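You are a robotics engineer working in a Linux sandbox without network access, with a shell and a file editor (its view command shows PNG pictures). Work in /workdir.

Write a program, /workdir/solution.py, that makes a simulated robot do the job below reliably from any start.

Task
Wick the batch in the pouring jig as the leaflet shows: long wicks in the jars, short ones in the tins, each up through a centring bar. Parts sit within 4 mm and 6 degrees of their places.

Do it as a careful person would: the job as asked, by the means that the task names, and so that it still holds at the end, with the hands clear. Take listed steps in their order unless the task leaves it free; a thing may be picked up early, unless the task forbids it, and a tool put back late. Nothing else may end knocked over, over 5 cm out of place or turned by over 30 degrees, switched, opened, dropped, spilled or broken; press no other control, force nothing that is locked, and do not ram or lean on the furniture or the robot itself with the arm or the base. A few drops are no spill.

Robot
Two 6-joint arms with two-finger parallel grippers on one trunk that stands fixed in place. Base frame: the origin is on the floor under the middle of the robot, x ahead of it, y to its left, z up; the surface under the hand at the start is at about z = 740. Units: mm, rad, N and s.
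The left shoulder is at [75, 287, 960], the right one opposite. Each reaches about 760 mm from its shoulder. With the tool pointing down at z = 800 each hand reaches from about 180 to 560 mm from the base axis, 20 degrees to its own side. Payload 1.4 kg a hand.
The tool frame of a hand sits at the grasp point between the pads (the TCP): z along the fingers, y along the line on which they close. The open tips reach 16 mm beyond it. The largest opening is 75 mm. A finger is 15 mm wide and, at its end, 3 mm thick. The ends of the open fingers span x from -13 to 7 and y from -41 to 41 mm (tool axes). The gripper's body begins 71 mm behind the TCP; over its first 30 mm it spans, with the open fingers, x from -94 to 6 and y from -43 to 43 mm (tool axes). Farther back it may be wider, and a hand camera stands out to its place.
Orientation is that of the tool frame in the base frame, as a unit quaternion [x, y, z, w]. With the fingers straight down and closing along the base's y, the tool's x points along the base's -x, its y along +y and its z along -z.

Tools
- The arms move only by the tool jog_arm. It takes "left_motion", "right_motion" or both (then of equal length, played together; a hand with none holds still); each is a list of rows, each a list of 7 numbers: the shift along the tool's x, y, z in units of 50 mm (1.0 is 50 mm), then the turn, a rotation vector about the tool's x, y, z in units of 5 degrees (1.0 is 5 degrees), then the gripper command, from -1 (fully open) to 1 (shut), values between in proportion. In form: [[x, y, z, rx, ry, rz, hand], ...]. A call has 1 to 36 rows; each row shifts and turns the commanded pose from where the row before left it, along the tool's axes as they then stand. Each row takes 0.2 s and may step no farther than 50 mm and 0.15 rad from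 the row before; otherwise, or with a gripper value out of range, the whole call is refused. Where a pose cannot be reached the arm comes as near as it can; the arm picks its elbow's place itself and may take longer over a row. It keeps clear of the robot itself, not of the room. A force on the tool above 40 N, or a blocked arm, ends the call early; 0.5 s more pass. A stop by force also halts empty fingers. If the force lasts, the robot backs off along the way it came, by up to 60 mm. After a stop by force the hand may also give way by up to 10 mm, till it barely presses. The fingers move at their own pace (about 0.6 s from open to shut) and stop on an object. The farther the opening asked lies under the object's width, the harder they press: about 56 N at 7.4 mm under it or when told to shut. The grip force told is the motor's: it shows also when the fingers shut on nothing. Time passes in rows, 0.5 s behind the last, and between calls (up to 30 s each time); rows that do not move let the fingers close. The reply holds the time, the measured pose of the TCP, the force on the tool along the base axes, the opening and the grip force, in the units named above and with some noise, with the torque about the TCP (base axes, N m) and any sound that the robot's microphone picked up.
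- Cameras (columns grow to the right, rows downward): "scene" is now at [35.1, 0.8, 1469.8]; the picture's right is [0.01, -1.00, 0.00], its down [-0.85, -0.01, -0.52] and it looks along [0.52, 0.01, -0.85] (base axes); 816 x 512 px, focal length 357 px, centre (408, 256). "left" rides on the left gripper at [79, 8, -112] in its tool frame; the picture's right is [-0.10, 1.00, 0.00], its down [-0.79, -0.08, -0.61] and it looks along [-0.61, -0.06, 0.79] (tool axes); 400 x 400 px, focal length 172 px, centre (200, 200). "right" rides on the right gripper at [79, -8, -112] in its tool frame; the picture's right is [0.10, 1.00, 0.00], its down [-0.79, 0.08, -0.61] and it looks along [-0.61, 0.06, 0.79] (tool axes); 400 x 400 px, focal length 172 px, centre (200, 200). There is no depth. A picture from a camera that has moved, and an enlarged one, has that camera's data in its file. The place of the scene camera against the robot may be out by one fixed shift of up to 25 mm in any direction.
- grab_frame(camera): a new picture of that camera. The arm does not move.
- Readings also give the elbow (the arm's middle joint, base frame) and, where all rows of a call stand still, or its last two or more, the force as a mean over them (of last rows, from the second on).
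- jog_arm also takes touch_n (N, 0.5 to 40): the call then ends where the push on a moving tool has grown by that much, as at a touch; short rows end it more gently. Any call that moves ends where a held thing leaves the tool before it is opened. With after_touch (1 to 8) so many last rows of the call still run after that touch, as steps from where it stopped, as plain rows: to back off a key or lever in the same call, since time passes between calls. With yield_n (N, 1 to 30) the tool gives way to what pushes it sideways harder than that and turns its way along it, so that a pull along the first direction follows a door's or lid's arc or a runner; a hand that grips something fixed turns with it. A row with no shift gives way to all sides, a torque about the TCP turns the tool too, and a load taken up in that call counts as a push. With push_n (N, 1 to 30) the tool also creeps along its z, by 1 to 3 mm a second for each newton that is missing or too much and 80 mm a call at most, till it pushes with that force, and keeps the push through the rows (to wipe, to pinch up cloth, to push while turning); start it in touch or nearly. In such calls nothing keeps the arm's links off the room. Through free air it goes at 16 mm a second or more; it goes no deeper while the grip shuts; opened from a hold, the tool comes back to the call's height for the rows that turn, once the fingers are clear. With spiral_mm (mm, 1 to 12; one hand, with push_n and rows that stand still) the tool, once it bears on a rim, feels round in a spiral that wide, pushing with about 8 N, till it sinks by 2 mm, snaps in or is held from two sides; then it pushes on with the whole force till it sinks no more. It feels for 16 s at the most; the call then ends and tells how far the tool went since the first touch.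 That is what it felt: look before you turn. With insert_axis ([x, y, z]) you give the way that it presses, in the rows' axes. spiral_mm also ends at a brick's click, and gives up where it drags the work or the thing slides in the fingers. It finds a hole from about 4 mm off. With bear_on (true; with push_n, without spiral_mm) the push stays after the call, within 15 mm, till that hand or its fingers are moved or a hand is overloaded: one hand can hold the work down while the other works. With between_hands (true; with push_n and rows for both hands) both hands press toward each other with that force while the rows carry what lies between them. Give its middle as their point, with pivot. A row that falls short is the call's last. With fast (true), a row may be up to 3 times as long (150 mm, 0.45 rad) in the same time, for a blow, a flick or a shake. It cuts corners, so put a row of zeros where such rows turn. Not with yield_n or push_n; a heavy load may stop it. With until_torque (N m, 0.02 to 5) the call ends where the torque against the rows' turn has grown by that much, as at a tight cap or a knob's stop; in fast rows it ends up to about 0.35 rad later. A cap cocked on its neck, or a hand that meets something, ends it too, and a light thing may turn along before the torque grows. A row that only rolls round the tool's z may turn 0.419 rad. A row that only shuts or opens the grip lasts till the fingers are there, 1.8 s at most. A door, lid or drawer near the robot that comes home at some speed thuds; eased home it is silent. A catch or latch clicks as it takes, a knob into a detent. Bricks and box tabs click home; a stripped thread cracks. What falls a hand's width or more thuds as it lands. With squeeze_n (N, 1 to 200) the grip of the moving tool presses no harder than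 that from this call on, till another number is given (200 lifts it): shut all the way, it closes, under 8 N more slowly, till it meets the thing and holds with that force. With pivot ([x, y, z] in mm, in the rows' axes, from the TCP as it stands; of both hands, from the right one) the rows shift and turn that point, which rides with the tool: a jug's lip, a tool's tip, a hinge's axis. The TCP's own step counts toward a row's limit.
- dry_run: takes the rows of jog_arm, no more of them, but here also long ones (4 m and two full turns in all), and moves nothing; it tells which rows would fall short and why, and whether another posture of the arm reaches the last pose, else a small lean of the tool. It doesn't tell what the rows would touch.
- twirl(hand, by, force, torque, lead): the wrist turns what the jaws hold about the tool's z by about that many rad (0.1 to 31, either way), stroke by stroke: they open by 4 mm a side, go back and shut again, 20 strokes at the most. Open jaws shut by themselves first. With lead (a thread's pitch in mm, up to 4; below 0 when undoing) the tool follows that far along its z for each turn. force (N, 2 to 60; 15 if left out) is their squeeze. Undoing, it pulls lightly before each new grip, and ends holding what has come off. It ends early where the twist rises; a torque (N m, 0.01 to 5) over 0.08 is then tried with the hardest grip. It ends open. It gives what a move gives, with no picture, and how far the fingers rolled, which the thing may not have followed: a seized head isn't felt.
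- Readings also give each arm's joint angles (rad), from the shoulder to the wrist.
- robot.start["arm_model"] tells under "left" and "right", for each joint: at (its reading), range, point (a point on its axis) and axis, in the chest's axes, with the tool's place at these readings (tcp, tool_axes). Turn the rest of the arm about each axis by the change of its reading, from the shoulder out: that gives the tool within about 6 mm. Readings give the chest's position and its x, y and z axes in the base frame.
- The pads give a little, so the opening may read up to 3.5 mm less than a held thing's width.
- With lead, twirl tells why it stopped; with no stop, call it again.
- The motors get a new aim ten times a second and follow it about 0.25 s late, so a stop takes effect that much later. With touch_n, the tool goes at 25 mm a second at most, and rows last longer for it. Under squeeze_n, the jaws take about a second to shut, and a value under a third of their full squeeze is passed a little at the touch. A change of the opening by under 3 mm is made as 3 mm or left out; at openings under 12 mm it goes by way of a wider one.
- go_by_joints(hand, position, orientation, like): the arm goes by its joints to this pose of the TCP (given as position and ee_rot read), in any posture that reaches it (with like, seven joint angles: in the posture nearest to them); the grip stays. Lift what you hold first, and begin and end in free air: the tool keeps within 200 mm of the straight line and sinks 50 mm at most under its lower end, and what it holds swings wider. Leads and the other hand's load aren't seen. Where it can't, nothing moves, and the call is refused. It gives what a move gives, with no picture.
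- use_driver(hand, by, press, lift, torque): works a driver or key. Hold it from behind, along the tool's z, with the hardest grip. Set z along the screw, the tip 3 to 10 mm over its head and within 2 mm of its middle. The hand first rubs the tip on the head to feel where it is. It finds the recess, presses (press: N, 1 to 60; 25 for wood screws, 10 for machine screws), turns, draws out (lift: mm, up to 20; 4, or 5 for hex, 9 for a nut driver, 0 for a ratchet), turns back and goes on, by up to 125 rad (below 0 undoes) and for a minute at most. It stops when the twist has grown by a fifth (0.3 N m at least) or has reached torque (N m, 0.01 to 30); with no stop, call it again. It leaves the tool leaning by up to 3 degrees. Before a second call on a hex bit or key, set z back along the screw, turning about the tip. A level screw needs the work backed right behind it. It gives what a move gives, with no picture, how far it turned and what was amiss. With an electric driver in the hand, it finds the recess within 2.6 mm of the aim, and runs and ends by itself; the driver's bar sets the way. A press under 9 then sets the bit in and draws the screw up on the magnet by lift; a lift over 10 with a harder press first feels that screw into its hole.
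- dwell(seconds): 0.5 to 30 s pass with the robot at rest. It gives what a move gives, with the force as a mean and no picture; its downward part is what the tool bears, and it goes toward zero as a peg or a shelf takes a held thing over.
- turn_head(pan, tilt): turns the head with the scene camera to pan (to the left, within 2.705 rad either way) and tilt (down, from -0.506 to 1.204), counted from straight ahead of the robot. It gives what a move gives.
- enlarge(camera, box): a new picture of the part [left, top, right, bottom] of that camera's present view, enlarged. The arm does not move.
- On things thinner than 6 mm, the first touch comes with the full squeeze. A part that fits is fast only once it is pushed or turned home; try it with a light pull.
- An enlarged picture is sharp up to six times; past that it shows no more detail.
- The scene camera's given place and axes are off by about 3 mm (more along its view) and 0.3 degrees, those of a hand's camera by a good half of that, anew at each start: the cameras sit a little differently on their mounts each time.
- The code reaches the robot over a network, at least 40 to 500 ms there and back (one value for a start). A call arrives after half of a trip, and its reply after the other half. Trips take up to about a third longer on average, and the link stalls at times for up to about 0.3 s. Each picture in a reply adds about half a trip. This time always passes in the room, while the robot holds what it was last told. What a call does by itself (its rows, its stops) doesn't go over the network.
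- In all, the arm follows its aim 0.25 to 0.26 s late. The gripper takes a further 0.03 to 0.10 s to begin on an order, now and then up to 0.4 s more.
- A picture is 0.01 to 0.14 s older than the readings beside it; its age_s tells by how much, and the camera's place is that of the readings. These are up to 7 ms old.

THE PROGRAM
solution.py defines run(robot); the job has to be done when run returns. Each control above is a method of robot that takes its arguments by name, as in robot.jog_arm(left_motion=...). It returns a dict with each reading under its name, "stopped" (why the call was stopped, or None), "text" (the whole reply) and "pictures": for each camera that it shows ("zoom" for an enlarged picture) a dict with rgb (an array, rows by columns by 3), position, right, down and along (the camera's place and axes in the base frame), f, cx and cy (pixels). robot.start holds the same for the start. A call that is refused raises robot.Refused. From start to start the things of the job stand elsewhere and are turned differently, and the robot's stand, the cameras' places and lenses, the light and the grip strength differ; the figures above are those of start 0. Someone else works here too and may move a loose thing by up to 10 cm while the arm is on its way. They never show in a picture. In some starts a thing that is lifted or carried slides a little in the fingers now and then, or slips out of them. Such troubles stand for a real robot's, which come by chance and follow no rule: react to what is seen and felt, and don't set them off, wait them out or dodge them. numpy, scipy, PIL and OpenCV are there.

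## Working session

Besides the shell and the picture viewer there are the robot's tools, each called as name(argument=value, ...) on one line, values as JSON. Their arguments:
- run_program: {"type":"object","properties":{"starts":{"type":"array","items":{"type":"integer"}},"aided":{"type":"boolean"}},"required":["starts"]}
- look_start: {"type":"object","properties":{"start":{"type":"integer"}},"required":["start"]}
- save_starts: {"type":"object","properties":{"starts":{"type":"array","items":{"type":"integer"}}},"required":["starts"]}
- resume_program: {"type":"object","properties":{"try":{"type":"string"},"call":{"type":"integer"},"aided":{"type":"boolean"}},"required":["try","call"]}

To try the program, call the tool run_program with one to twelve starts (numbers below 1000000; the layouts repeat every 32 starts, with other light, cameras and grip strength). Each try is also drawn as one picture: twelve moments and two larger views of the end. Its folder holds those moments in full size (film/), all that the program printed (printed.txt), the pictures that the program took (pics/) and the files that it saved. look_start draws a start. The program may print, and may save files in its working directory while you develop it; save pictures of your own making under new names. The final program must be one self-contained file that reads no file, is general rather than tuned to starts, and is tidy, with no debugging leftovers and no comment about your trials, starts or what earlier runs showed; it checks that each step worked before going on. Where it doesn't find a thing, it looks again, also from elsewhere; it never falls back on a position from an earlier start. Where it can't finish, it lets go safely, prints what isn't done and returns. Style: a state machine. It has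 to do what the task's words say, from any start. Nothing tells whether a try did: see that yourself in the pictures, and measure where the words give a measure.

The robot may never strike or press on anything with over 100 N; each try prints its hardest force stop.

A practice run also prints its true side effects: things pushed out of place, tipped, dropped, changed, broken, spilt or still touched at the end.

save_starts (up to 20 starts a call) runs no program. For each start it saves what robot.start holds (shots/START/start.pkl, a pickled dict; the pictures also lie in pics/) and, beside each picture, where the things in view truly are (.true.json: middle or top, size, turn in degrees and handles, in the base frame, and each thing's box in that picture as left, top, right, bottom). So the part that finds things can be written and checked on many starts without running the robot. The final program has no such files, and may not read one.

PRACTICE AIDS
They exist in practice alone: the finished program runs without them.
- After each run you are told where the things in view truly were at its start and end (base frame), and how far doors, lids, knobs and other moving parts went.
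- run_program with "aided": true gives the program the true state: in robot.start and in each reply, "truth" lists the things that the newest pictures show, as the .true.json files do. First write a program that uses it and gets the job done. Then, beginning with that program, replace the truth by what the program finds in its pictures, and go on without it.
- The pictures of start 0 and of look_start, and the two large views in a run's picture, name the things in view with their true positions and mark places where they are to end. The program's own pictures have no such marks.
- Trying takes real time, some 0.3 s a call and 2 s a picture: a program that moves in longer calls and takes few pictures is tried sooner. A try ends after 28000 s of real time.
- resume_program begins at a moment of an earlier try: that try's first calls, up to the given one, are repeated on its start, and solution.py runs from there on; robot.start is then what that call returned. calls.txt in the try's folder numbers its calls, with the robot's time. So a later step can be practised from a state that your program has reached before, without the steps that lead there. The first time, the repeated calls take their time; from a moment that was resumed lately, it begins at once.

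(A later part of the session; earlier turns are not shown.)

```bash
cd /workdir; cat src/40_arm.py
```

```text
# --------------------------------------------------------------------------------------
# The arms
# --------------------------------------------------------------------------------------

STRAIGHT_ELBOW = np.arctan2(60, 245)
JOINT_LOW = np.array([-2.583, -1.536, STRAIGHT_ELBOW + 0.12, -1.536, 0.035, -2.059])
JOINT_HIGH = np.array([3.019, 2.059, 3.054, 1.536, 3.107, 2.059])
PARKED = np.array([-1.1, 0.0, 1.6, 1.4, np.pi / 2, 0.0])
DOWN = np.diag([-1.0, 1.0, -1.0])
WIDEST = 75.0
FRICTION_LAG = np.array([[-3, -13, -15, -10, -6, -7], [7, 13, 8, 10, 7, 9]]) / 1000

# The plate that carries the arms overhangs the table's near edge.
PLATE_FACES = faces(grid([0, PLATE_EDGE + 3], [-440, 440], [788, PLATE_TOP + 2]))
PLATE = np.vstack([grid([PLATE_EDGE], np.arange(-436, 437, 8), [790, 810, 830, PLATE_TOP]),
                   grid(np.arange(0, PLATE_EDGE, 8), [-436, 436], [810, PLATE_TOP]),
                   grid(np.arange(0, PLATE_EDGE, 16), np.arange(-432, 433, 16), [PLATE_TOP])])


def tool_pose(side, joints):
    """Where the joint readings put the tool; side is 1 for the left arm and -1 for the right."""
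    axes = turn('z', -side * joints[0])
    point = np.array([60, 300 * side, 960]) + 20 * axes[:, 0]
    for angle, link in ((joints[1], (0, 0, 264)), (joints[2] - np.pi / 2, (245, 0, 60)),
                        (joints[3] - np.pi / 2, (0, 0, -74))):
        axes = axes @ turn('y', angle)
        point = point + axes @ link
    axes = axes @ turn('x', side * (joints[4] - np.pi / 2)) @ turn('z', side * joints[5])
    return frame(point + axes @ (-44, 0, -166.3), axes @ DOWN)


def tool_joints(side, pose):
    """The joint readings for a tool pose; None where it is out of reach."""
    wrist = carry(pose, (-44, 0, -166.3)) - (60, 300 * side, 960)
    bearing = np.arctan2(wrist[1], wrist[0])
    axes = turn('z', -bearing) @ pose[:3, :3] @ DOWN
    pitch, cant = np.arctan2(axes[0, 2], axes[2, 2]), -np.arcsin(np.clip(axes[1, 2], -1, 1))
    roll = heading(turn('x', -cant) @ turn('y', -pitch) @ axes)
    out, rise = np.hypot(*wrist[:2]) - 20 + 74 * np.sin(pitch), wrist[2] + 74 * np.cos(pitch)
    upper, fore = 264, np.hypot(245, 60)
    cosine = (out ** 2 + rise ** 2 - upper ** 2 - fore ** 2) / (2 * upper * fore)
    if abs(cosine) > 1:
        return None
    bend = np.arccos(cosine)
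    shoulder = np.arctan2(out, rise) - np.arctan2(fore * np.sin(bend), upper + fore * np.cos(bend))
    elbow = bend + STRAIGHT_ELBOW
    return np.array([-side * bearing, shoulder, elbow, pitch + np.pi - shoulder - elbow,
                     np.pi / 2 + side * cant, side * roll])


def leeway(joints):
    """How far the posture is from a joint's stop or a stretched elbow."""
    if joints is None:
        return -1.0
    spare_reach = 516 * (1 - np.cos((joints[2] - STRAIGHT_ELBOW) / 2))
    return min((joints - JOINT_LOW).min(), (JOINT_HIGH - joints).min(), (spare_reach - 5) / 130)


def hand_axes(azimuth, tilt):
    """Fingers that close level and lean from straight down toward the azimuth."""
    return turn('z', azimuth) @ turn('y', -tilt) @ DOWN


@functools.lru_cache(None)
def gripper_corners(opening):
    """Convex pieces of the gripper in the tool frame: two tips, two fingers, body, wrist, beam, camera."""
    def slab(z, back, thickness, side):
        return grid([back, 7.5], side * (opening / 2 + np.array([0, thickness])), [z])

    tip, finger = ((16, -5, 3), (-15, -32, 7)), ((-15, -32, 7), (-53, -96, 26), (-72, -96, 26))
    pieces = [np.vstack([slab(*section, side) for section in piece]) for piece in (tip, finger) for side in (-1, 1)]
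    wide = max(50, opening / 2 + 30)
    camera = grid([-15, 15], [-24, 24], [-28, 1]) @ turn('y', np.radians(-37.7)).T + (79, 0, -113)
    beam = np.vstack([grid([-14], [-8, 8], [-133, -117]), grid([87], [-16, 16], [-130, -114])])
    return pieces + [grid([-96, 10], [-wide, wide], [-105, -71]), grid([-92, 0], [-45, 45], [-220, -105]), beam, camera]


@functools.lru_cache(None)
def gripper_faces(opening):
    return [faces(corners) for corners in gripper_corners(opening)]


class Arm:
    """One arm, with what its camera has shown of how far it is from its readings."""

    # Errors: six of the joints, a step of the tool, a shift of the base, and a passing rest.
    ERROR_SIZES = np.r_[np.radians([1.8] * 6), 2, 2, 2, np.radians([2] * 3), 3, 15, 4,
                        1.3, 1.3, 1.3, np.radians([0.45] * 3)]

    def __init__(self, robot, name):
        self.robot, self.name, self.side = robot, name, 1 if name == 'left' else -1
        self.errors, self.doubt = np.zeros(21), np.diag(self.ERROR_SIZES ** 2)
        self.lag, self.grip = FRICTION_LAG.copy(), -1.0
        self.read(robot.start)
        self.aim, self.looked_from = None, self.joints
        self.given_mount = inverse(tool_pose(self.side, self.joints)) @ View([robot.start['pictures'][name]]).pose
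        self.mount, self.view, self.cast = self.given_mount, None, None

    def read(self, reply):
        coarse = np.delete(reply[self.name + '_joint angles'], 2)
        fine = tool_joints(self.side, frame(reply[self.name + '_position'], tool_pose(self.side, coarse)[:3, :3]))
        self.joints = coarse if fine is None else fine
        self.opening = reply[self.name + '_opening']

    def pose_at(self, joints, errors=None):
        errors = self.errors if errors is None else errors
        pose = tool_pose(self.side, joints + errors[:6]) @ nudge(frame(), errors[6:12])
        return nudge(shifted(pose, errors[12:15]), errors[15:])

    def joints_for(self, pose):
        pose = shifted(nudge(pose, -self.errors[15:]), -self.base)
        joints = tool_joints(self.side, pose @ inverse(nudge(frame(), self.errors[6:12])))
        return None if joints is None else joints - self.errors[:6]

    def leeway(self, pose):
        return leeway(self.joints_for(pose))

    @property
    def pose(self):
        return self.pose_at(self.joints)

    @property
    def base(self):
        return self.errors[12:15]

    @property
    def parked(self):
        return np.abs(self.joints - PARKED).max() < 0.1

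    def within_reach(self, pose):
        """The pose, drawn toward the shoulder as far as the arm needs."""
        inward = unit((np.array([60, 300 * self.side, 0]) - pose[:3, 3]) * [1, 1, 0])
        for distance in (*range(10), *range(10, 200, 4)):
            joints = self.joints_for(shifted(pose, distance * inward))
            if joints is not None and joints[2] > STRAIGHT_ELBOW + 0.2:
                return shifted(pose, distance * inward)
        return pose

    # Moving

    def go_by_joints(self, joints):
        pose = tool_pose(self.side, joints)
        self.read(self.robot.go_by_joints(hand=self.name, position=pose[:3, 3].tolist(),
                                          orientation=Rotation.from_matrix(pose[:3, :3]).as_quat().tolist(),
                                          like=np.insert(joints, 2, 0).tolist()))
        self.aim = joints.copy()

    def renew_aim(self):
        """Give the joints' aim outright, since the sum of many rows can drift from it."""
        with contextlib.suppress(self.robot.Refused):
            self.go_by_joints(self.aim)

    def jog(self, aims, **options):
        """Lead the joints' aim through these postures. False if the robot stopped on the way."""
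        aims = np.clip(aims, JOINT_LOW + 0.002, JOINT_HIGH - 0.002)
        rows, last = [], tool_pose(self.side, self.joints if self.aim is None else self.aim)
        for aim in aims:
            goal = tool_pose(self.side, aim)
            step = step_between(last, goal)
            count = int(max(np.linalg.norm(step[:3]) / 48, np.linalg.norm(step[3:]) / 0.145)) + 1
            for _ in range(count):
                local = step.reshape(2, 3) @ last[:3, :3] / count
                rows.append([*(local[0] / 50).tolist(), *(local[1] / np.radians(5)).tolist(), self.grip])
                last = nudge(last, step / count)
        for first in range(0, len(rows), 36):
            reply = self.robot.jog_arm(**{self.name + '_motion': rows[first:first + 36]}, **options)
            self.read(reply)
            if reply['stopped']:
                self.aim = self.joints.copy()
                return False
        self.aim = aims[-1]
        return True

    def follow(self, poses, learn=True):
        """Pass through these poses, leading each joint by what its friction holds it back."""
        aim, anchor, aims = self.aim, self.joints, []
        way, run = np.zeros(6, int), np.zeros(6)
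        for pose in poses:
            joints = self.joints_for(self.within_reach(pose))
            if joints is None:
                return False
            moving, rising = np.abs(joints - anchor) > 0.002, (joints > anchor).astype(int)
            run = np.where(moving, np.abs(joints - anchor) + run * (rising == way), run)
            way, anchor = np.where(moving, rising, way), np.where(moving, joints, anchor)
            aim = np.where(run > 0, joints + self.lag[way, range(6)], aim)
            aims.append(aim)
        if not self.jog(aims + [aim]):
            return False
        if learn:
            surprise = np.clip(self.aim - self.joints - self.lag[way, range(6)], -0.008, 0.008)
            self.lag[way, range(6)] += 0.25 * surprise * (run > 0.02)
        return True

    def glide(self, goal, pace=12.0, learn=True):
        """Go straight to the goal, easing in, at about so many mm a row."""
        start = self.pose
        step = step_between(start, goal)
        count = int(1.5 * max(np.linalg.norm(step[:3]), 250 * np.linalg.norm(step[3:])) / pace) + 2
        return self.follow([nudge(start, share * step) for share in eased(count)], learn)

    def miss(self, goal, point):
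        return carry(goal, point) - carry(self.pose, point)

    def settle(self, goal, point, across, along=1.5):
        """Bring a point of the tool to where the goal has it, by feedback on the readings.

        The joints wander a little with each move, so less is asked from one attempt to the next.
        False if the point stays clearly farther off.
        """
        reachable = self.within_reach(goal)
        for attempt in range(12):
            if attempt % 4 == 0 and np.linalg.norm(step_between(self.pose, goal)[3:]) > np.radians(1.2):
                self.glide(goal)
            here, miss = carry(self.pose, point), self.miss(reachable, point)
            if np.hypot(*miss[:2]) < max(across, 0.3 + 0.15 * attempt) and abs(miss[2]) < max(along, 0.3 * attempt):
                break
            slopes = [carry(self.pose_at(self.joints + 1e-4 * axis), point) - here for axis in np.eye(6)[:3]]
            need = np.r_[np.linalg.solve(np.transpose(slopes) / 1e-4, miss), 0, 0, 0]
            need /= max(np.abs(need).max() / 0.05, 1)
            sign = np.where(need > 0, 1, -1)
            lag = sign * self.lag[(sign + 1) // 2, range(6)]
            wound = np.clip(sign * (self.aim - self.joints), lag - 0.002, lag + 0.02)
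            aim = np.where(np.abs(need) > 0.0012, self.joints + need + sign * wound, self.aim)
            if not self.jog([(self.aim + aim) / 2, aim, aim]):
                return False
        miss = self.miss(goal, point)
        return np.hypot(*miss[:2]) < across + 2 and abs(miss[2]) < along + 3

    def route(self, goal, height, pace):
        """Poses no lower than this height, from over the hand to over the goal."""
        tops = [raised(pose, height) for pose in (self.pose, goal)]
        start, end = (self.joints_for(self.within_reach(pose)) for pose in tops)
        if start is None or end is None:
            return []
        shares = np.linspace(0, 1, int(np.abs((end - start) * [560, 400, 400, 250, 250, 200]).max() / pace) + 2)
        poses = [self.pose_at(start + share * (end - start)) for share in shares]
        heights = tops[0][2, 3] + shares * (tops[1][2, 3] - tops[0][2, 3])
        return [shifted(pose, (z - pose[2, 3]) * UP) for pose, z in zip(poses, heights)]

    def travel(self, goal, height, pace):
        """Go up to this height and across, to stop over the goal."""
        start, level = self.pose, self.route(goal, height, pace)
        rise = max(height - start[2, 3], 0)
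        climb = [shifted(start, share * rise * UP) for share in eased(int(1.5 * rise / pace) + 1)]
        return bool(level) and self.follow(climb + level, learn=False)

    def set_opening(self, opening):
        """Give the opening for the moves to come."""
        self.grip = float(np.clip(1 - 2 * opening / WIDEST, -1, 1))

    def work_fingers(self, opening, squeeze=25.0):
        self.set_opening(opening)
        return self.jog([self.aim] * 2, squeeze_n=squeeze)

    # Looking

    def look(self, points):
        """A view from the hand, enlarged round these points."""
        picture = self.robot.grab_frame(camera=self.name)['pictures'][self.name]
        view = View([picture])
        joints = tool_joints(self.side, view.pose @ inverse(self.given_mount))
        self.joints = self.joints if joints is None else joints
        kept = np.exp(-np.linalg.norm(self.joints - self.looked_from) / 0.7)
        fade = np.r_[np.ones(15), np.full(6, kept)]
        self.errors, self.looked_from = fade * self.errors, self.joints
        self.doubt = np.outer(fade, fade) * self.doubt + np.diag((1 - fade ** 2) * self.ERROR_SIZES ** 2)
        view.pose = self.pose @ self.mount
        pixels, size = view.project(np.asarray(points)), picture['rgb'].shape[0]
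        half = np.clip(np.ptp(pixels, axis=0).max() / 2 + 14, size / 7, size / 3)
        middle = np.clip((pixels.min(0) + pixels.max(0)) / 2, half, size - half)
        zoom = self.robot.enlarge(camera=self.name, box=np.r_[middle - half, middle + half].tolist())
        self.view = View([picture, zoom['pictures']['zoom']])
        self.mount_view()
        self.cast = colour_cast(self.view) if self.cast is None else self.cast
        self.view.tone -= self.cast
        return self.view

    def mount_view(self):
        """Put the last view where the camera is believed to be, behind the gripper and the plate."""
        self.view.pose, self.view.screens = self.pose @ self.mount, []
        self.view.screen(frame(self.base), PLATE_FACES)
        for planes in gripper_faces(round(self.opening))[:5]:
            self.view.screen(self.pose, planes - [0, 0, 0, 1.2])

    def centre_camera(self, view):
        """Find from the open fingers how the camera really sits on the gripper."""
        view.screens = []
        fingers, shifts = Thing(FINGERS, self.pose), np.arange(-5, 5.1, 1)
        catch(view, fingers, [], grid(shifts, shifts, shifts, [0], [0], [0]), blur=1.0)
        fit(view, {fingers: spread(5, 5, 5, 0, 0, 0)}, reaches=(2, 1.5, 1.2))
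        if match(view, fingers)[0] > 0.7:
            self.mount = inverse(fingers.pose) @ view.pose
        self.mount_view()

    def locate(self, view, landmarks, unsure=None, screens=()):
        """Learn from a view of the landmarks where the hand is; unsure things move to fit it."""
        start, unsure = self.pose, unsure or {}
        slopes = np.transpose([step_between(start, self.pose_at(self.joints, self.errors + 1e-3 * change))
                               for change in np.diag(self.ERROR_SIZES)]) / (1e-3 * self.ERROR_SIZES)
        doubt = slopes @ self.doubt @ slopes.T + spread(0.2, 0.2, 0.2, 0.08, 0.08, 0.08)
        fixed = {Thing(thing.kind, thing.pose): on_table(thing, 0 if thing.kind == JIG else 0.8)
                 for thing in landmarks if thing not in unsure and np.linalg.norm(thing.position - view.eye) < 520}
        everything = [*fixed, *unsure, *screens]
        marks = np.vstack([edges(view, thing, everything) for thing in fixed] + [np.zeros((0, 10))])
        if len(marks) > 60:
            count = 2500 if np.trace(doubt[:3, :3]) > 100 else 400
            step = hunt(view, marks[::len(marks) // 300 + 1], start[:3, 3], 2 * doubt, count)
            view.pose = start @ inverse(nudge(start, step)) @ view.pose
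        for thing in unsure:
            catch(view, thing, everything, level_steps(thing, 9))
        first = step_between(start, view.pose @ inverse(self.mount))
        step, left = fit(view, {**fixed, **unsure}, everything, doubt, start[:3, 3], first)
        shares = np.array([match(view, thing, everything) for thing in [*fixed, *unsure]] + [(0, 1)])
        if np.average(shares[:, 0], weights=shares[:, 1]) < 0.55:
            view.pose = start @ self.mount
            return False
        gain = self.doubt @ slopes.T @ np.linalg.inv(doubt)
        self.errors = self.errors + gain @ step
        self.doubt = self.doubt - gain @ (doubt - left) @ gain.T
        self.errors[15:] += step_between(self.pose, view.pose @ inverse(self.mount))
        return True


def eased(count):
    """Shares of a way, from after its start to its end, slow at both."""
    return (1 - np.cos(np.pi * np.arange(1, count + 1) / count)) / 2
```

```bash
cd /workdir; cat src/50_plan.py; cat harness.py
```

```text
# --------------------------------------------------------------------------------------
# Choosing grasps
# --------------------------------------------------------------------------------------

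TILTS = np.radians([-50, -44, -38, -32, -24, -12, 0, 8, 16, 24, 32, 38, 44, 50, 56, 64, 72])
LYING_TILTS = np.radians([-114, -90, -66, -50, -44, -38, 50, 56, 64, 90, 114, 132])
LOW_PINCH = 45.0
LEAST_GAP = -1.0
DETOUR = 6.0


@functools.lru_cache(None)
def skin(kind):
    """Points on the thing's surface."""
    top = HEIGHT[kind]
    if kind in VESSELS:
        return np.vstack([compass(36) * VESSEL_RADIUS + z * UP for z in np.linspace(0, top, int(top / 9))])
    if kind in WICKS:
        stem = [compass(3) * 3 + z * UP for z in np.linspace(0, top + 2, int(top / 6))]
        return np.vstack([compass(12) * DISC_RADIUS, *stem])
    (x, y), spacing = HALF[kind], 3.5
    points = grid(*(np.linspace(-half, half, int(2 * half / spacing)) for half in (x, y)), [top, top / 2, 0])
    rim = (np.abs(points[:, 0]) == x) | (np.abs(points[:, 1]) == y)
    points = points[rim | (points[:, 2] == top) & (np.arange(len(points)) % 7 == 0)]
    tabs = grid(np.arange(-12, 13, 4), np.r_[-225:-205:4, 209:226:4], [8])
    return np.vstack([points, tabs]) if kind == JIG else points


@functools.lru_cache(None)
def gripper_table(opening):
    """The gripper's planes, evenly many to a piece, with more room asked for away from the tips."""
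    pieces = [planes - [0, 0, 0, extra] for planes, extra in zip(gripper_faces(opening), (0, 0, 1, 1, 4, 4, 4, 4))]
    most = max(map(len, pieces))
    return np.float32([np.resize(planes, (most, 4)) for planes in pieces])


class Obstacles:
    """Points that the gripper and its load must keep off, and poses of it that have failed."""

    def __init__(self, things, others, failed=()):
        self.points = np.vstack([others, *(carry(thing.pose, skin(thing.kind)) for thing in things)])
        self.failed = failed

    def near(self, point, distance=215):
        return Obstacles([], self.points[np.hypot(*(self.points - point)[:, :2].T) < distance], self.failed)

    def failures(self, pose):
        steps = (step_between(failed, pose) for failed in self.failed)
        return sum(np.linalg.norm(step[:3]) < 15 and np.linalg.norm(step[3:]) < 0.35 for step in steps)

    def hide(self, eye, point):
        """Whether something stands in the line of sight to the point."""
        way, rays = unit(point - eye), self.points - eye
        along = np.clip(rays @ way, 0, np.linalg.norm(point - eye) - 25)
        return bool(np.any(np.linalg.norm(rays - along[:, None] * way, axis=1) < 12))

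    def gap(self, pose, opening, load=None):
        """About how near the gripper at this pose, with a load's planes, comes to anything."""
        corners = carry(pose, np.vstack(gripper_corners(opening)))
        over_table = corners[32:, 2].min() - TABLE - 5
        low = corners[:, 2].min() - (25 if load is None else 125)
        local = np.float32(carry(inverse(pose), self.points[self.points[:, 2] > low]))
        if not len(local):
            return over_table
        table = gripper_table(opening)
        apart = (table[..., :3] @ local.T + table[..., 3:]).max(1).min()
        if load is not None:
            apart = min(apart, (load[:, :3] @ local.T + load[:, 3:]).max(0).min())
        return min(apart, over_table)


Style = collections.namedtuple('Style', 'tilt by_ends slide')
Grasp = collections.namedtuple('Grasp', 'cost arm azimuth style opening gap')
Stopover = collections.namedtuple('Stopover', 'place grasps upright_grasps cost')


def tip_height(pose):
    return carry(pose, [[-5, 0, 16], [7.5, 0, 16]])[:, 2].min()


def grasp_pose(thing, azimuth, style):
    """The tool's pose for taking a thing: a bar low by its sides or ends, the others near the top.

    The style's slide moves the grasp along a bar, or names a lower height on a wick's stem.
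    """
    axes = hand_axes(azimuth, style.tilt)
    if thing.kind == BAR:
        rise = 2.5 + 8 * np.cos(style.tilt) + 7.5 * abs(np.sin(style.tilt))
        point = rise * UP - 8 * axes[:, 2] + style.slide * turn('z', azimuth)[:, 0]
    else:
        point = (style.slide or HEIGHT[thing.kind] - (13 if thing.kind == JAR else 10)) * UP
    pose = frame(thing.position, swing(UP, thing.pose[:3, 2])) @ frame(point, axes)
    return shifted(pose, max(TABLE - tip_height(pose), 0) * UP)


def hover_pose(thing, pose):
    """The pose straight above a grasp at which the fingertips are well over the thing."""
    top = TABLE + 2 * FOOT[thing.kind] if thing.toppled else thing.top[2]
    return shifted(pose, (top + 20 - tip_height(pose)) * UP)


def openings(kind, by_ends):
    """The openings with which the fingers can pass the thing, the preferred one first."""
    return (75,) if by_ends else (74, 65) if kind in VESSELS else (40, 29) if kind == BAR else (30, 18)


def holds(thing, seated):
    """The styles in which the thing may be held, each with what speaks against it and its azimuths.

    Tilts count from the thing's own axis, so one style can take it lying and put it down upright.
    """
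    if thing.toppled:
        for tilt in LYING_TILTS:
            style = Style(tilt, False, LOW_PINCH * (thing.kind in WICKS))
            yield style, ((abs(tilt) - np.pi / 2) / 0.45) ** 2, [thing.bearing + np.pi * (tilt < 0)]
        return
    all_round, along = np.radians(np.arange(-180, 180, 15)), heading(thing.pose) + np.array([0, np.pi])
    for tilt in TILTS:
        cost = (tilt / (0.22 if seated and thing.kind in WICKS else 0.3 if tilt < 0 else 0.45)) ** 2
        if thing.kind != BAR:
            yield Style(tilt, False, 0), cost, all_round
            if thing.kind in WICKS and tilt in LYING_TILTS and not seated:
                yield Style(tilt, False, LOW_PINCH), cost + 5, all_round
            continue
        cost += (max(tilt - 0.6, 0) / 0.1) ** 2 * seated
        for slide in (-3, -7):
            yield Style(tilt, True, slide), cost + 3 - slide, along + np.pi / 2
        for slide in (0,) if seated else (0, -22, 22):
            yield Style(tilt, False, slide), cost + abs(slide) / 22, along


def grasps(thing, arms, obstacles, seated=False):
    """The best grasp of the thing for each arm and style."""
    obstacles, best = obstacles.near(thing.position), {}
    for arm, (style, drawback, azimuths) in itertools.product(arms, holds(thing, seated)):
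        free, key, choices = [], (arm.name, style), openings(thing.kind, style.by_ends)
        for azimuth in azimuths:
            pose = grasp_pose(thing, azimuth, style)
            room = arm.leeway(pose)
            room = room if room < 0.05 else min(room, arm.leeway(hover_pose(thing, pose)) + 0.015)
            if room >= 0.05:
                cost = drawback + (max(0.25 - room, 0) / 0.1) ** 2 - 0.1 * room + 8 * obstacles.failures(pose)
                free.append((cost, azimuth, pose))
        for cost, azimuth, pose in sorted(free, key=lambda entry: entry[0]):
            for rank, opening in enumerate(choices[-1:] if seated and thing.kind == BAR else choices):
                if key in best and best[key].cost <= cost + 1.5 * rank:
                    break
                gap = obstacles.gap(pose, opening)
                total = cost + 1.5 * rank + (max(13 - gap, 0) / 3.5) ** 2 + (max(6 - gap, 0) / 1.2) ** 2
                total += 5 * (not seated and obstacles.hide(carry(pose, arm.mount[:3, 3]), thing.top))
                if gap >= LEAST_GAP and (key not in best or total < best[key].cost):
                    best[key] = Grasp(total, arm, azimuth, style, opening, gap)
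    return best


def least_cost(found):
    return min((grasp.cost for grasp in found.values()), default=np.inf)


def pair_up(takes, puts):
    """The cheapest way to take and put with one hold, as (cost, take, put)."""
    pairs = [(takes[key].cost + puts[key].cost, takes[key], puts[key]) for key in takes if key in puts]
    return min(pairs, key=lambda pair: pair[0], default=(np.inf, None, None))


def free_spots(cloth, obstacles, count):
    """Places on the table with room all round, best near the middle of both arms' reach."""
    cloth = cloth[(cloth[:, 0] > 240) & (np.hypot(cloth[:, 0] - 60, np.abs(cloth[:, 1]) - 300) < 560)]
    room = cKDTree(obstacles.points[:, :2]).query(cloth[:, :2])[0]
    merit = np.minimum(room, 70) - 0.12 * np.hypot(cloth[:, 0] - 330, cloth[:, 1])
    spots = []
    for k in np.argsort(-merit):
        if room[k] > 28 and len(spots) < count and all(np.linalg.norm(cloth[k] - spot) > 45 for spot in spots):
            spots.append(cloth[k])
    return spots


def stopovers(part, cloth, arms, obstacles):
    """Free places for a part to be set down on its way; a toppled one may first be laid another way round."""
    def has_room(place):
        return nearest.query(carry(place.pose, skin(place.kind))[:, :2])[0].min() > 12

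    nearest = cKDTree(obstacles.points[:, :2])
    for spot in free_spots(cloth, obstacles, 16):
        yaws = np.radians(np.arange(-90, 90, 30)) if part.kind == BAR else [0.0]
        for place in filter(has_room, (standing(part.kind, spot, yaw) for yaw in yaws)):
            upright = grasps(place, arms, obstacles)
            yield Stopover(place, upright, upright, DETOUR)
            bearings = np.radians(np.arange(0, 360, 45)) if part.toppled else []
            for laid in filter(has_room, (lying(part.kind, spot, bearing) for bearing in bearings)):
                there = grasps(laid, arms, obstacles)
                yield Stopover(laid, there, upright, 2 * DETOUR + pair_up(there, upright)[0])



# ---------------- development harness ----------------
import pickle as _pk, time as _time, traceback as _tb, os as _os, sys as _sys, io as _io, signal as _sig, faulthandler as _fh, builtins as _bi
np.set_printoptions(precision=1, suppress=True, linewidth=220)
_U = np.r_[1, 1, 1, 57.3, 57.3, 57.3]
_NAME = {'amber jar': JAR, 'low tin': TIN, 'long wick': LONG_WICK, 'short wick': SHORT_WICK, 'centring bar': BAR}
class _G: said = collections.Counter(); n = 0; truth = None; t = 0; job = None; view = None; hook = None; force = None; snaps = []; big = {}; t0 = 0; loc = ''; log = None
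class _Dog(BaseException): pass
def _say(*a):
    s = ' '.join(str(x) for x in a)
    if _G.log: _G.log.write(s + '\n'); _G.log.flush()
    else: _bi.print(s)
def print(*a):
    _say('>>> #%d' % _G.n, *a)
    s = ' '.join(map(str, a)); _G.said[s[:14]] += 1
    if _G.log and _G.said[s[:14]] <= (1 if s.startswith('Not done') else 5): _bi.print('#%d' % _G.n, s[-400:], flush=True)
def _bite(*a): raise _Dog('watchdog')
def _arm_dog(on):
    try: _sig.setitimer(_sig.ITIMER_PROF, 100 if on else 0)
    except Exception: pass
    try: _fh.dump_traceback_later(300, exit=True, file=_sys.__stderr__) if on else _fh.cancel_dump_traceback_later()
    except Exception: pass
class _Recorder:
    def __init__(s, robot): s._r, s.start, s.Refused, s.log = robot, robot.start, robot.Refused, []
    def __getattr__(s, name):
        def call(**kw):
            _G.n += 1
            if _G.n > 2200 or _time.time() - _G.t0 > 2700: raise _Dog('too long')
            _arm_dog(False)
            try: r = getattr(s._r, name)(**kw)
            except s.Refused as e:
                s.log.append((name, kw, str(e))); print('REFUSED', name, e); raise
            finally: _arm_dog(True)
            d = dict(r); d['pictures'] = {k: {a: (cv2.imencode('.png', b, [16, 1])[1] if a == 'rgb' else b) for a, b in p.items()} for k, p in (r.get('pictures') or {}).items()}
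            s.log.append((name, kw, d))
            if r.get('truth'): _G.truth = r['truth']
            _G.t = r.get('t', _G.t)
            if 'left_force' in r: _G.force = r
            if r.get('stopped'): print('STOPPED', r['stopped'])
            extra = [l for l in r['text'].split('\n') if name == 'jog_arm' and not l.startswith(('t:', 'left', 'right', 'chest', 'head', 'truth'))]
            if extra: _say('TEXT', extra)
            return r
        return call
class _Snap(_pk.Pickler):
    def persistent_id(s, o):
        if isinstance(o, _Recorder): return 'robot'
        if isinstance(o, View): return 'view'
        if isinstance(o, np.ndarray) and o.size > 1000: _G.big[id(o)] = o; return ('big', id(o))
        if isinstance(o, type) and o.__name__ in ('Thing', 'Arm', 'Grasp', 'Job', 'State', 'Style', 'Stopover'): return ('class', o.__name__)
def _snap(what):
    try: f = _io.BytesIO(); _Snap(f).dump(_G.job); _G.snaps.append((_G.n, what, f.getvalue()))
    except Exception as e: _G.snaps.append((_G.n, what, repr(e)))
def _true(part):
    """truth of the part relative to the believed pose (world shifted onto the true jig)"""
    if not _G.truth or _G.job.jig is None: return ''
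    j = _G.job.jig.position; M = frame([385 + 50 * round((j[0] - 385) / 50), 20 + 50 * round((j[1] - 20) / 50), 740]) @ inverse(_G.job.jig.pose)
    c = carry(M, (part.position + part.top) / 2); L = [t for t in _G.truth if _NAME.get(t['name']) == part.kind]
    if not L: return 'true: unseen'
    t = min(L, key=lambda t: np.linalg.norm(c - t['centre']))
    return 'true-est %s tilt %s/%.1f' % (t['centre'] - c, t['tilt'], np.degrees(lean(part.pose))) + (' yaw %.1f' % np.degrees(wrap(np.radians(t['yaw']) - heading(M @ part.pose), np.pi)) if part.kind == BAR else '')
def _wrap(cls, name, after):
    f = getattr(cls, name, None)
    if f is None: return
    def g(self, *a, **k):
        p0 = self.pose if cls is Arm else None; n0 = _G.n
        if cls is Job: _snap(name)
        r = f(self, *a, **k)
        try: after(self, r, p0, n0, *a, **k)
        except Exception: _say('log error', _tb.format_exc())
        return r
    setattr(cls, name, g)
def _seen(what):
    def f(job, r, p0, n0, *a, **k):
        p = job.part; v = _G.view; s = sighting(v, p, job.things)
        x = ''
        if what == 'load': x = 'hold %s axis %s open %.1f' % (job.hold[:3, 3], job.hold[:3, 2] * 57.3, job.arm.opening) + ' fits %.2f/%.2f' % getattr(p, 'fits', (0, 0))
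        if what == 'check': x = 'off %s top %s' % (step_between(job.target.pose, p.pose) * _U, p.top - job.target.top) + ' fits %.2f/%.2f' % getattr(p, 'fits', (0, 0)) 
        _say('  #%d %s %s s=%s loc %s | %s %s' % (_G.n, what, getattr(r, 'name', r), s and round(s, 2), _G.loc, x, _true(p)))
        if _G.hook: _G.hook(what, job, v)
    return f
def _loc(arm, r, p0, n0, view, *a, **k):
    _G.view = view; _G.loc = step_between(p0, arm.pose) * _U if r else 'FAILED'
    if not _G.job.calibrated: _say('  #%d cal' % _G.n, arm.name, _G.loc)
_wrap(Arm, 'locate', _loc)
_wrap(Arm, 'settle', lambda arm, r, p0, n0, goal, point, *a, **k: _say('  #%d settle %s n=%d from %s to %s' % (_G.n, r, _G.n - n0, carry(p0, point) - carry(goal, point), step_between(goal @ frame(point), arm.pose @ frame(point)) * _U)))
_wrap(Arm, 'glide', lambda arm, r, p0, n0, goal, *a, **k: _G.job.hold is not None and 'learn' in k and _say('  #%d glide %s F %s' % (_G.n, step_between(goal @ frame(_G.job.hold[:3, 3]), arm.pose @ frame(_G.job.hold[:3, 3])) * _U, np.array(_G.force[arm.name + '_force']))))
_wrap(Job, 'watch_part', _seen('part')); _wrap(Job, 'watch_load', _seen('load')); _wrap(Job, 'watch_placed', _seen('check'))
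_wrap(Job, 'survey', lambda job, r, *a: _say('#%d SURVEY' % _G.n, dict(collections.Counter(t.kind for t in job.loose)), [len(s) for s in job.stacks]))
_wrap(Job, 'search', lambda job, r, *a: r is State.SEARCH and _say('#%d SEARCH' % _G.n, _G.view.eye, _G.loc, dict(collections.Counter(t.kind for t in job.loose)), job.doubt.sum()))
def _chosen(job, r, *a):
    if r is State.APPROACH:
        t, p = job.take, job.put
        _say('#%d t=%.0f CHOOSE %s at %s -> %s %s tilt %.0f az %.0f/%.0f%s open %d gap %.0f/%.0f' % (_G.n, _G.t, job.part.kind, job.part.position[:2], job.pocket if job.pocket is not None else job.target.position, t.arm.name, np.degrees(t.style.tilt), np.degrees(wrap(t.azimuth)), np.degrees(wrap(p.azimuth)), ' ENDS' * t.style.by_ends + ' SLIDE' * (t.style.slide != 0), t.opening, t.gap, p.gap))
_wrap(Job, 'choose', _chosen)
_wrap(Job, 'threaded', lambda job, r, *a: job.wick and _say('  threaded', r, job.tip_note))
_wrap(Job, 'examine', lambda job, r, *a: [_say('#%d TOPPLED' % _G.n, p.kind, p.middle, np.degrees(p.bearing), _true(p)) for p in job.loose if p.toppled])
_wrap(Job, 'thread', lambda job, r, *a: job.wick and _say('  tip', getattr(job, 'tip_note', ''), _true(job.wick)))
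for _n in ('approach', 'grasp', 'carry', 'check', 'set_down', 'finish', 'calibrate', 'examine', 'review'): _wrap(Job, _n, lambda *a, **k: None)
def run(robot):
    rec = _Recorder(robot); _G.n = 0; _G.t0 = _time.time(); _G.snaps = []; _G.said.clear(); replay = getattr(robot, 'replay', False) is True
    if not replay: _G.log = open('log.txt', 'w')
    try: _sig.signal(_sig.SIGPROF, _bite)
    except Exception as e: print('no signal watchdog', e)
    try:
        _arm_dog(True)
        _G.job = Job(rec); _G.job.run()
    except (Exception, _Dog): print(_tb.format_exc())
    finally:
        _arm_dog(False)
        print('END t=%.0f real %.0f cpu %.0f' % (_G.t, _time.time() - _G.t0, _time.process_time()))
        if not replay: _pk.dump((robot.start, rec.log, _G.snaps, _G.big), open('rec.pkl', 'wb')); _G.log.close()
```

```bash
cd /workdir; sed -n 1,300p src/60_job.py
```

```text
# --------------------------------------------------------------------------------------
# The job
# --------------------------------------------------------------------------------------

STEPS = ((TIN, (1, 3)), (JAR, (0, 2, 4)), (SHORT_WICK, (1, 3)), (LONG_WICK, (0, 2, 4)),
         (BAR, (1, 3)), (BAR, (0, 2, 4)))
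HIGH = TABLE + 155
THREAD_AIMS = (-0.5, -3.0, 2.2, -0.5, -5.0)
MOST_PICKS, MOST_SETBACKS, MOST_SEARCHES = 40, 12, 60


def layer(kind):
    """Where in a pocket's stack a part of this kind comes."""
    return 0 if kind in VESSELS else 1 if kind in WICKS else 2


def width(kind, by_ends):
    return 2 * (HALF[BAR][not by_ends] if kind == BAR else GIRTH[kind])


def in_fingers(kind, tool, pose):
    """Covariances of a step of a held part: as it was gripped, roughly so, and after sliding in the fingers."""
    lever = np.cross(np.eye(3), pose[:3, 3] - tool[:3, 3]).T
    to_step = np.block([[np.eye(3), lever], [np.zeros((3, 3)), np.eye(3)]]) @ np.kron(np.eye(2), tool[:3, :3])
    firm = spread(0.3, 0.4, 0.1, 0.7, 1.0, 0) if kind in WICKS else spread(0.6, 0.6, 0.4, 0.7, 1.0, 1.0)
    return (to_step @ firm @ to_step.T, 5 * to_step @ firm @ to_step.T,
            to_step @ spread(2, 0.8, 2, 2, 7, 2) @ to_step.T + spread(0, 0, 5, 0, 0, 0))


def sits_well(part, seat):
    """Whether the part is in its seat, with something to spare. A wick is centred later by its bar."""
    off = np.linalg.norm(part.middle - seat.middle)
    askew = abs(wrap(heading(part.pose) - heading(seat.pose), np.pi)) * (part.kind == BAR)
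    if part.kind in WICKS:
        return lean(part.pose) < np.radians(9)
    return off < 3.5 and max(lean(part.pose), askew) < np.radians(4.5)


class State(enum.Enum):
    (SURVEY, CALIBRATE, SEARCH, EXAMINE, CHOOSE, APPROACH, GRASP, CARRY, THREAD, SET_DOWN, CHECK, REVIEW,
     FINISH, DONE) = range(14)


class Job:
    """The state machine. Each state does its part, checks it and names the next state."""

    def __init__(self, robot):
        self.robot = robot
        self.arms = [Arm(robot, 'left'), Arm(robot, 'right')]
        self.jig, self.loose, self.stacks, self.astray = None, [], [[] for _ in range(5)], {}
        self.head_fix, self.head_view, self.failed = frame(), None, []
        self.around = self.cloth = self.cells = self.doubt = None
        self.calibrated, self.unreviewed = False, list(range(5))
        self.picks = self.setbacks = self.searches = self.tries = 0
        self.arm = self.part = self.take = self.put = self.target = self.pocket = self.hold = self.firm_hold = None

    def run(self):
        state = State.SURVEY
        while state is not State.DONE:
            try:
                state = getattr(self, state.name.lower())()
            except self.robot.Refused as refusal:
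                state = State.DONE if state is State.FINISH else self.setback(f'a call was refused: {refusal}')
        for kind, pockets in STEPS:
            for pocket in self.lacking(kind, pockets):
                print(f'Not done: pocket {pocket + 1} has no {kind} in place')

    # What is known of the table

    @property
    def things(self):
        return [self.jig, *self.loose, *itertools.chain(*self.stacks)]

    @property
    def base(self):
        """Where the robot's base is against what the head camera shows."""
        return np.mean([arm.base for arm in self.arms], 0)

    @property
    def stack(self):
        return [] if self.pocket is None else self.stacks[self.pocket]

    @property
    def wick(self):
        """The wick that the part in hand is to be threaded on."""
        return self.stack[1] if self.part.kind == BAR and self.stack else None

    def obstacles(self, *apart_from, also=()):
        return Obstacles([thing for thing in [*self.things, *also] if thing not in apart_from],
                         np.vstack([self.around, PLATE + self.base]), self.failed)

    def seat(self, kind, pocket):
        """The part as it should end in this pocket."""
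        vessel = TIN if pocket % 2 else JAR
        height = SEAT + (0, FLOOR, HEIGHT[vessel] - LUG)[layer(kind)]
        return Thing(kind, self.jig.pose @ frame([0, PITCH * (2 - pocket), height]))

    def seats(self, last):
        """All parts as they should end, up to those of this kind."""
        return [self.seat(kind, pocket) for kind, pockets in STEPS for pocket in pockets if layer(kind) <= layer(last)]

    def cornered(self):
        """The loose parts that are much easier to take now than when the jig has been filled."""
        for part in self.loose:
            if part not in self.astray and footprint_gap(part, self.jig) < 100:
                sooner = [other for other in self.loose if layer(other.kind) < layer(part.kind)]
                later = least_cost(grasps(part, self.arms, self.obstacles(part, *sooner, also=self.seats(part.kind))))
                if later > 2 * DETOUR and later > least_cost(grasps(part, self.arms, self.obstacles(part))) + 1.5 * DETOUR:
                    yield part

    def missing(self, kind):
        return COUNT[kind] - sum(thing.kind == kind for thing in self.things)

    def take_note(self, parts):
        """Add those of these parts to the loose ones that are still missing and have room to stand."""
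        for part in parts:
            if self.missing(part.kind) > 0 and all(footprint_gap(part, other) > -3 for other in self.things):
                self.loose.append(part)

    def take_note_of_toppled(self, view):
        """Once parts have been handled, one that is missing may have fallen over."""
        for kind in (*VESSELS, *WICKS):
            if self.picks and self.missing(kind):
                self.take_note(find_toppled(view, kind, self.things, self.around))

    def lacking(self, kind, pockets):
        return [pocket for pocket in pockets if len(self.stacks[pocket]) <= layer(kind)]

    def next_step(self):
        """The kind of part that the leaflet asks for next, and the pockets that still lack it."""
        for kind, pockets in STEPS:
            if self.lacking(kind, pockets):
                return kind, self.lacking(kind, pockets)
        return None, []

    # Looking

    def turn_head(self, pan):
        self.robot.turn_head(pan=float(pan), tilt=1.0)
        self.head_view = View([self.robot.grab_frame(camera='scene')['pictures']['scene']])
        self.head_view.tone -= colour_cast(self.head_view)

    def seek_jig(self):
        """Look round for the jig and face it squarely. Gives the view that shows it, if any."""
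        for pan in (0.0, 0.7, -0.7):
            self.turn_head(pan)
            guess = guess_jig(self.head_view)
            if guess is not None:
                self.turn_head(heading(guess.pose))
                view = self.look_from_head(guess)
                given, self.jig = view.pose, find_jig(view)
                if self.jig is not None:
                    self.head_fix = view.pose @ inverse(given)
                    shift = plate_shift(self.head_view, self.head_fix)
                    for arm in self.arms:
                        arm.base[0] = shift
                    return view
        return None

    def look_from_head(self, jig, columns=3, rows=2):
        """A view of the table round the jig from the head, pasted from enlarged tiles."""
        pixels = self.head_view.project(carry(jig.pose, grid([-260, 310], [-520, 500], [0, 100])))
        low, high = np.maximum(pixels.min(0), 0), np.minimum(pixels.max(0), self.head_view.grain.shape[::-1])
        size = (high - low - 6) / (columns, rows)
        tiles = [self.robot.enlarge(camera='scene', box=np.r_[corner, corner + size + 6].tolist())['pictures']['zoom']
                 for corner in low + size * grid(range(columns), range(rows))]
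        view = View(tiles)
        view.pose = self.head_fix @ view.pose
        view.screen(frame(self.base), PLATE_FACES)
        view.tone -= colour_cast(view)
        return view

    def watch_part(self, close=True):
        """Look at the part from the hand. False if it or one of its neighbours has been moved."""
        part, before = self.part, self.part.position
        view = self.arm.look(carry(part.pose, skin(part.kind)))
        if close and sighting(view, part, self.things) is None:
            return True
        belief = spread(2, 2, 2, 3, 3, 3 * (part.kind == BAR)) if part in self.astray else on_table(part, 3)
        return (self.arm.locate(view, self.things, {part: belief}) and np.linalg.norm(part.position - before) < 9
                and (sighting(view, part, self.things) or 0.0) > (0.55 if close else 0.4)
                and not any(gone(view, thing, self.things) for thing in self.loose))

    def watch_load(self, *also):
        """Look from the hand: where it is, and how the part sits in it. False if the part is lost."""
        arm, part = self.arm, self.part
        part.pose = arm.pose @ self.hold
        view = arm.look(np.vstack([carry(thing.pose, skin(thing.kind)) for thing in (part, *also)]))
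        arm.locate(view, self.things, screens=[part])
        part.pose = arm.pose @ self.firm_hold
        if refit(view, part, self.things, *in_fingers(part.kind, arm.pose, part.pose)):
            self.firm_hold = inverse(arm.pose) @ part.pose
        self.hold = inverse(arm.pose) @ part.pose
        return self.gripping()

    def watch_placed(self):
        """Look from the hand at the part that it has set down. False if the part doesn't show there."""
        arm, part = self.arm, self.part
        part.pose = self.target.pose
        view = arm.look(carry(part.pose, skin(part.kind)))
        arm.locate(view, self.things, screens=[part])
        if self.pocket is None:
            refit(view, part, self.things, on_table(part, 2), on_table(part, 8))
        elif part.kind in WICKS:
            return find_tip(view, part, self.things)
        else:
            yaw = 3 * (part.kind == BAR)
            refit(view, part, self.things, spread(1, 1, 1, 1, 1, yaw), spread(4, 4, 4, 6, 6, 2 * yaw))
        return sighted(view, part, self.things)

    def threaded(self, view):
        """Whether the view shows the wick, if there is one, coming up through the part."""
        if not self.wick:
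            return True
        wick = Thing(self.wick.kind, frame(self.wick.position, swing(UP, unit(self.part.top - self.wick.position))))
        top, others = HEIGHT[wick.kind], [thing for thing in [*self.things, self.part] if thing is not self.wick]
        self.tip_note = stem_share(view, wick, others, top - 22, top - 4, 2.5)
        if (self.tip_note or 0.0) < 0.75:
            return False
        self.wick.pose = wick.pose
        return True

    def vantages(self, arm, point, short=0.0):
        """Poses of the hand over this point or a little short of it, with its camera at different sides."""
        now = heading(arm.pose @ frame(rotation=DOWN))
        for side in np.radians([70, -70, 140, -140, 30, -30]):
            place = np.r_[point[:2], HIGH] - short * turn('z', now + side)[:, 0]
            poses = (frame(place, hand_axes(now + side, tilt)) for tilt in np.radians([0, 12, 24, 36, 50]))
            yield from itertools.islice((pose for pose in poses if arm.leeway(pose) > 0.05), 1)

    def in_sight(self, eye, points):
        hidden = [thing.hides(eye, points, hollow=False) for thing in self.things]
        return ~np.any([*hidden, blocked(eye - self.base, points - self.base, PLATE_FACES)], 0)

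    def doubts(self, view):
        """Points of the table round the jig, each with how likely the view has missed a part there."""
        cells = carry(self.jig.pose, grid(np.arange(-260, 311, 15), np.arange(-520, 501, 15), [1]))
        cells = cells[self.in_sight(self.jig.position + 1e5 * UP, cells)]
        doubt = 1 + 40 * np.mean([~self.in_sight(view.eye, cells + side) for side in 8 * compass(4)], 0)
        if self.part is not None:
            doubt += 60 * (np.hypot(*(cells - self.part.position)[:, :2].T) < 130)
        return cells, doubt

    # Moving

    def park(self, arm):
        if arm.aim is not None and not arm.parked:
            arm.travel(arm.pose_at(PARKED), HIGH, 45)
        if arm.aim is None or not arm.parked:
            arm.go_by_joints(PARKED)

    def bring(self, arm, goal):
        """Take one hand high over the goal, with the other out of its way."""
        for other in self.arms:
            if other is not arm:
                self.park(other)
        if not arm.travel(goal, HIGH, 45):
            return False
        arm.renew_aim()
        return True

    def bring_camera(self, point, short, merit):
        """Take that hand near the point whose camera can get the place of most merit."""
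        looks = [(arm, pose) for arm in self.arms for pose in self.vantages(arm, point, short)]
        if not looks:
            return False
        merits = [-pose[2, 2] * merit(carry(pose, arm.mount[:3, 3])) for arm, pose in looks]
        self.arm, pose = looks[np.argmax(merits)]
        self.arm.set_opening(WIDEST)
        return self.bring(self.arm, pose)

    def grasp_now(self):
        """The chosen grasp, on the part as it is now believed to stand."""
        azimuth = self.take.azimuth
        if self.part.kind == BAR:
            azimuth += wrap(heading(self.part.pose) - azimuth, np.pi / 2)
        return grasp_pose(self.part, azimuth, self.take.style)

    def gripping(self):
        wanted = width(self.part.kind, self.take.style.by_ends)
        return max(wanted - 4, 0.7) < self.arm.opening < wanted + 2.5

    def entry(self):
        """How high over its place the part is when it is about to enter it."""
        if self.pocket is None:
            return 0.0
        below = self.stack[-1] if self.stack else self.jig
        return below.top[2] - self.target.position[2] - LUG * (self.part.kind == BAR)

    def put_now(self, rise=0.0, at=None):
        """The tool's pose that has the part, as it sits in the hand, squarely over its place."""
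        axes = grasp_pose(self.target, self.put.azimuth, self.put.style)[:3, :3]
        axes = swing(axes @ self.hold[:3, 2], self.target.pose[:3, 2]) @ axes
        if self.part.kind == BAR:
            axes = turn('z', wrap(heading(self.target.pose) - heading(axes @ self.hold[:3, :3]), np.pi)) @ axes
        place = self.target.position if at is None else np.r_[at[:2], self.target.position[2]]
        return frame(place + rise * UP - axes @ self.hold[:3, 3], axes)

    def lower(self, rise, slack, pace, at=None):
        """Let the part down to this height over its place. False if it stays higher than the slack allows."""
```

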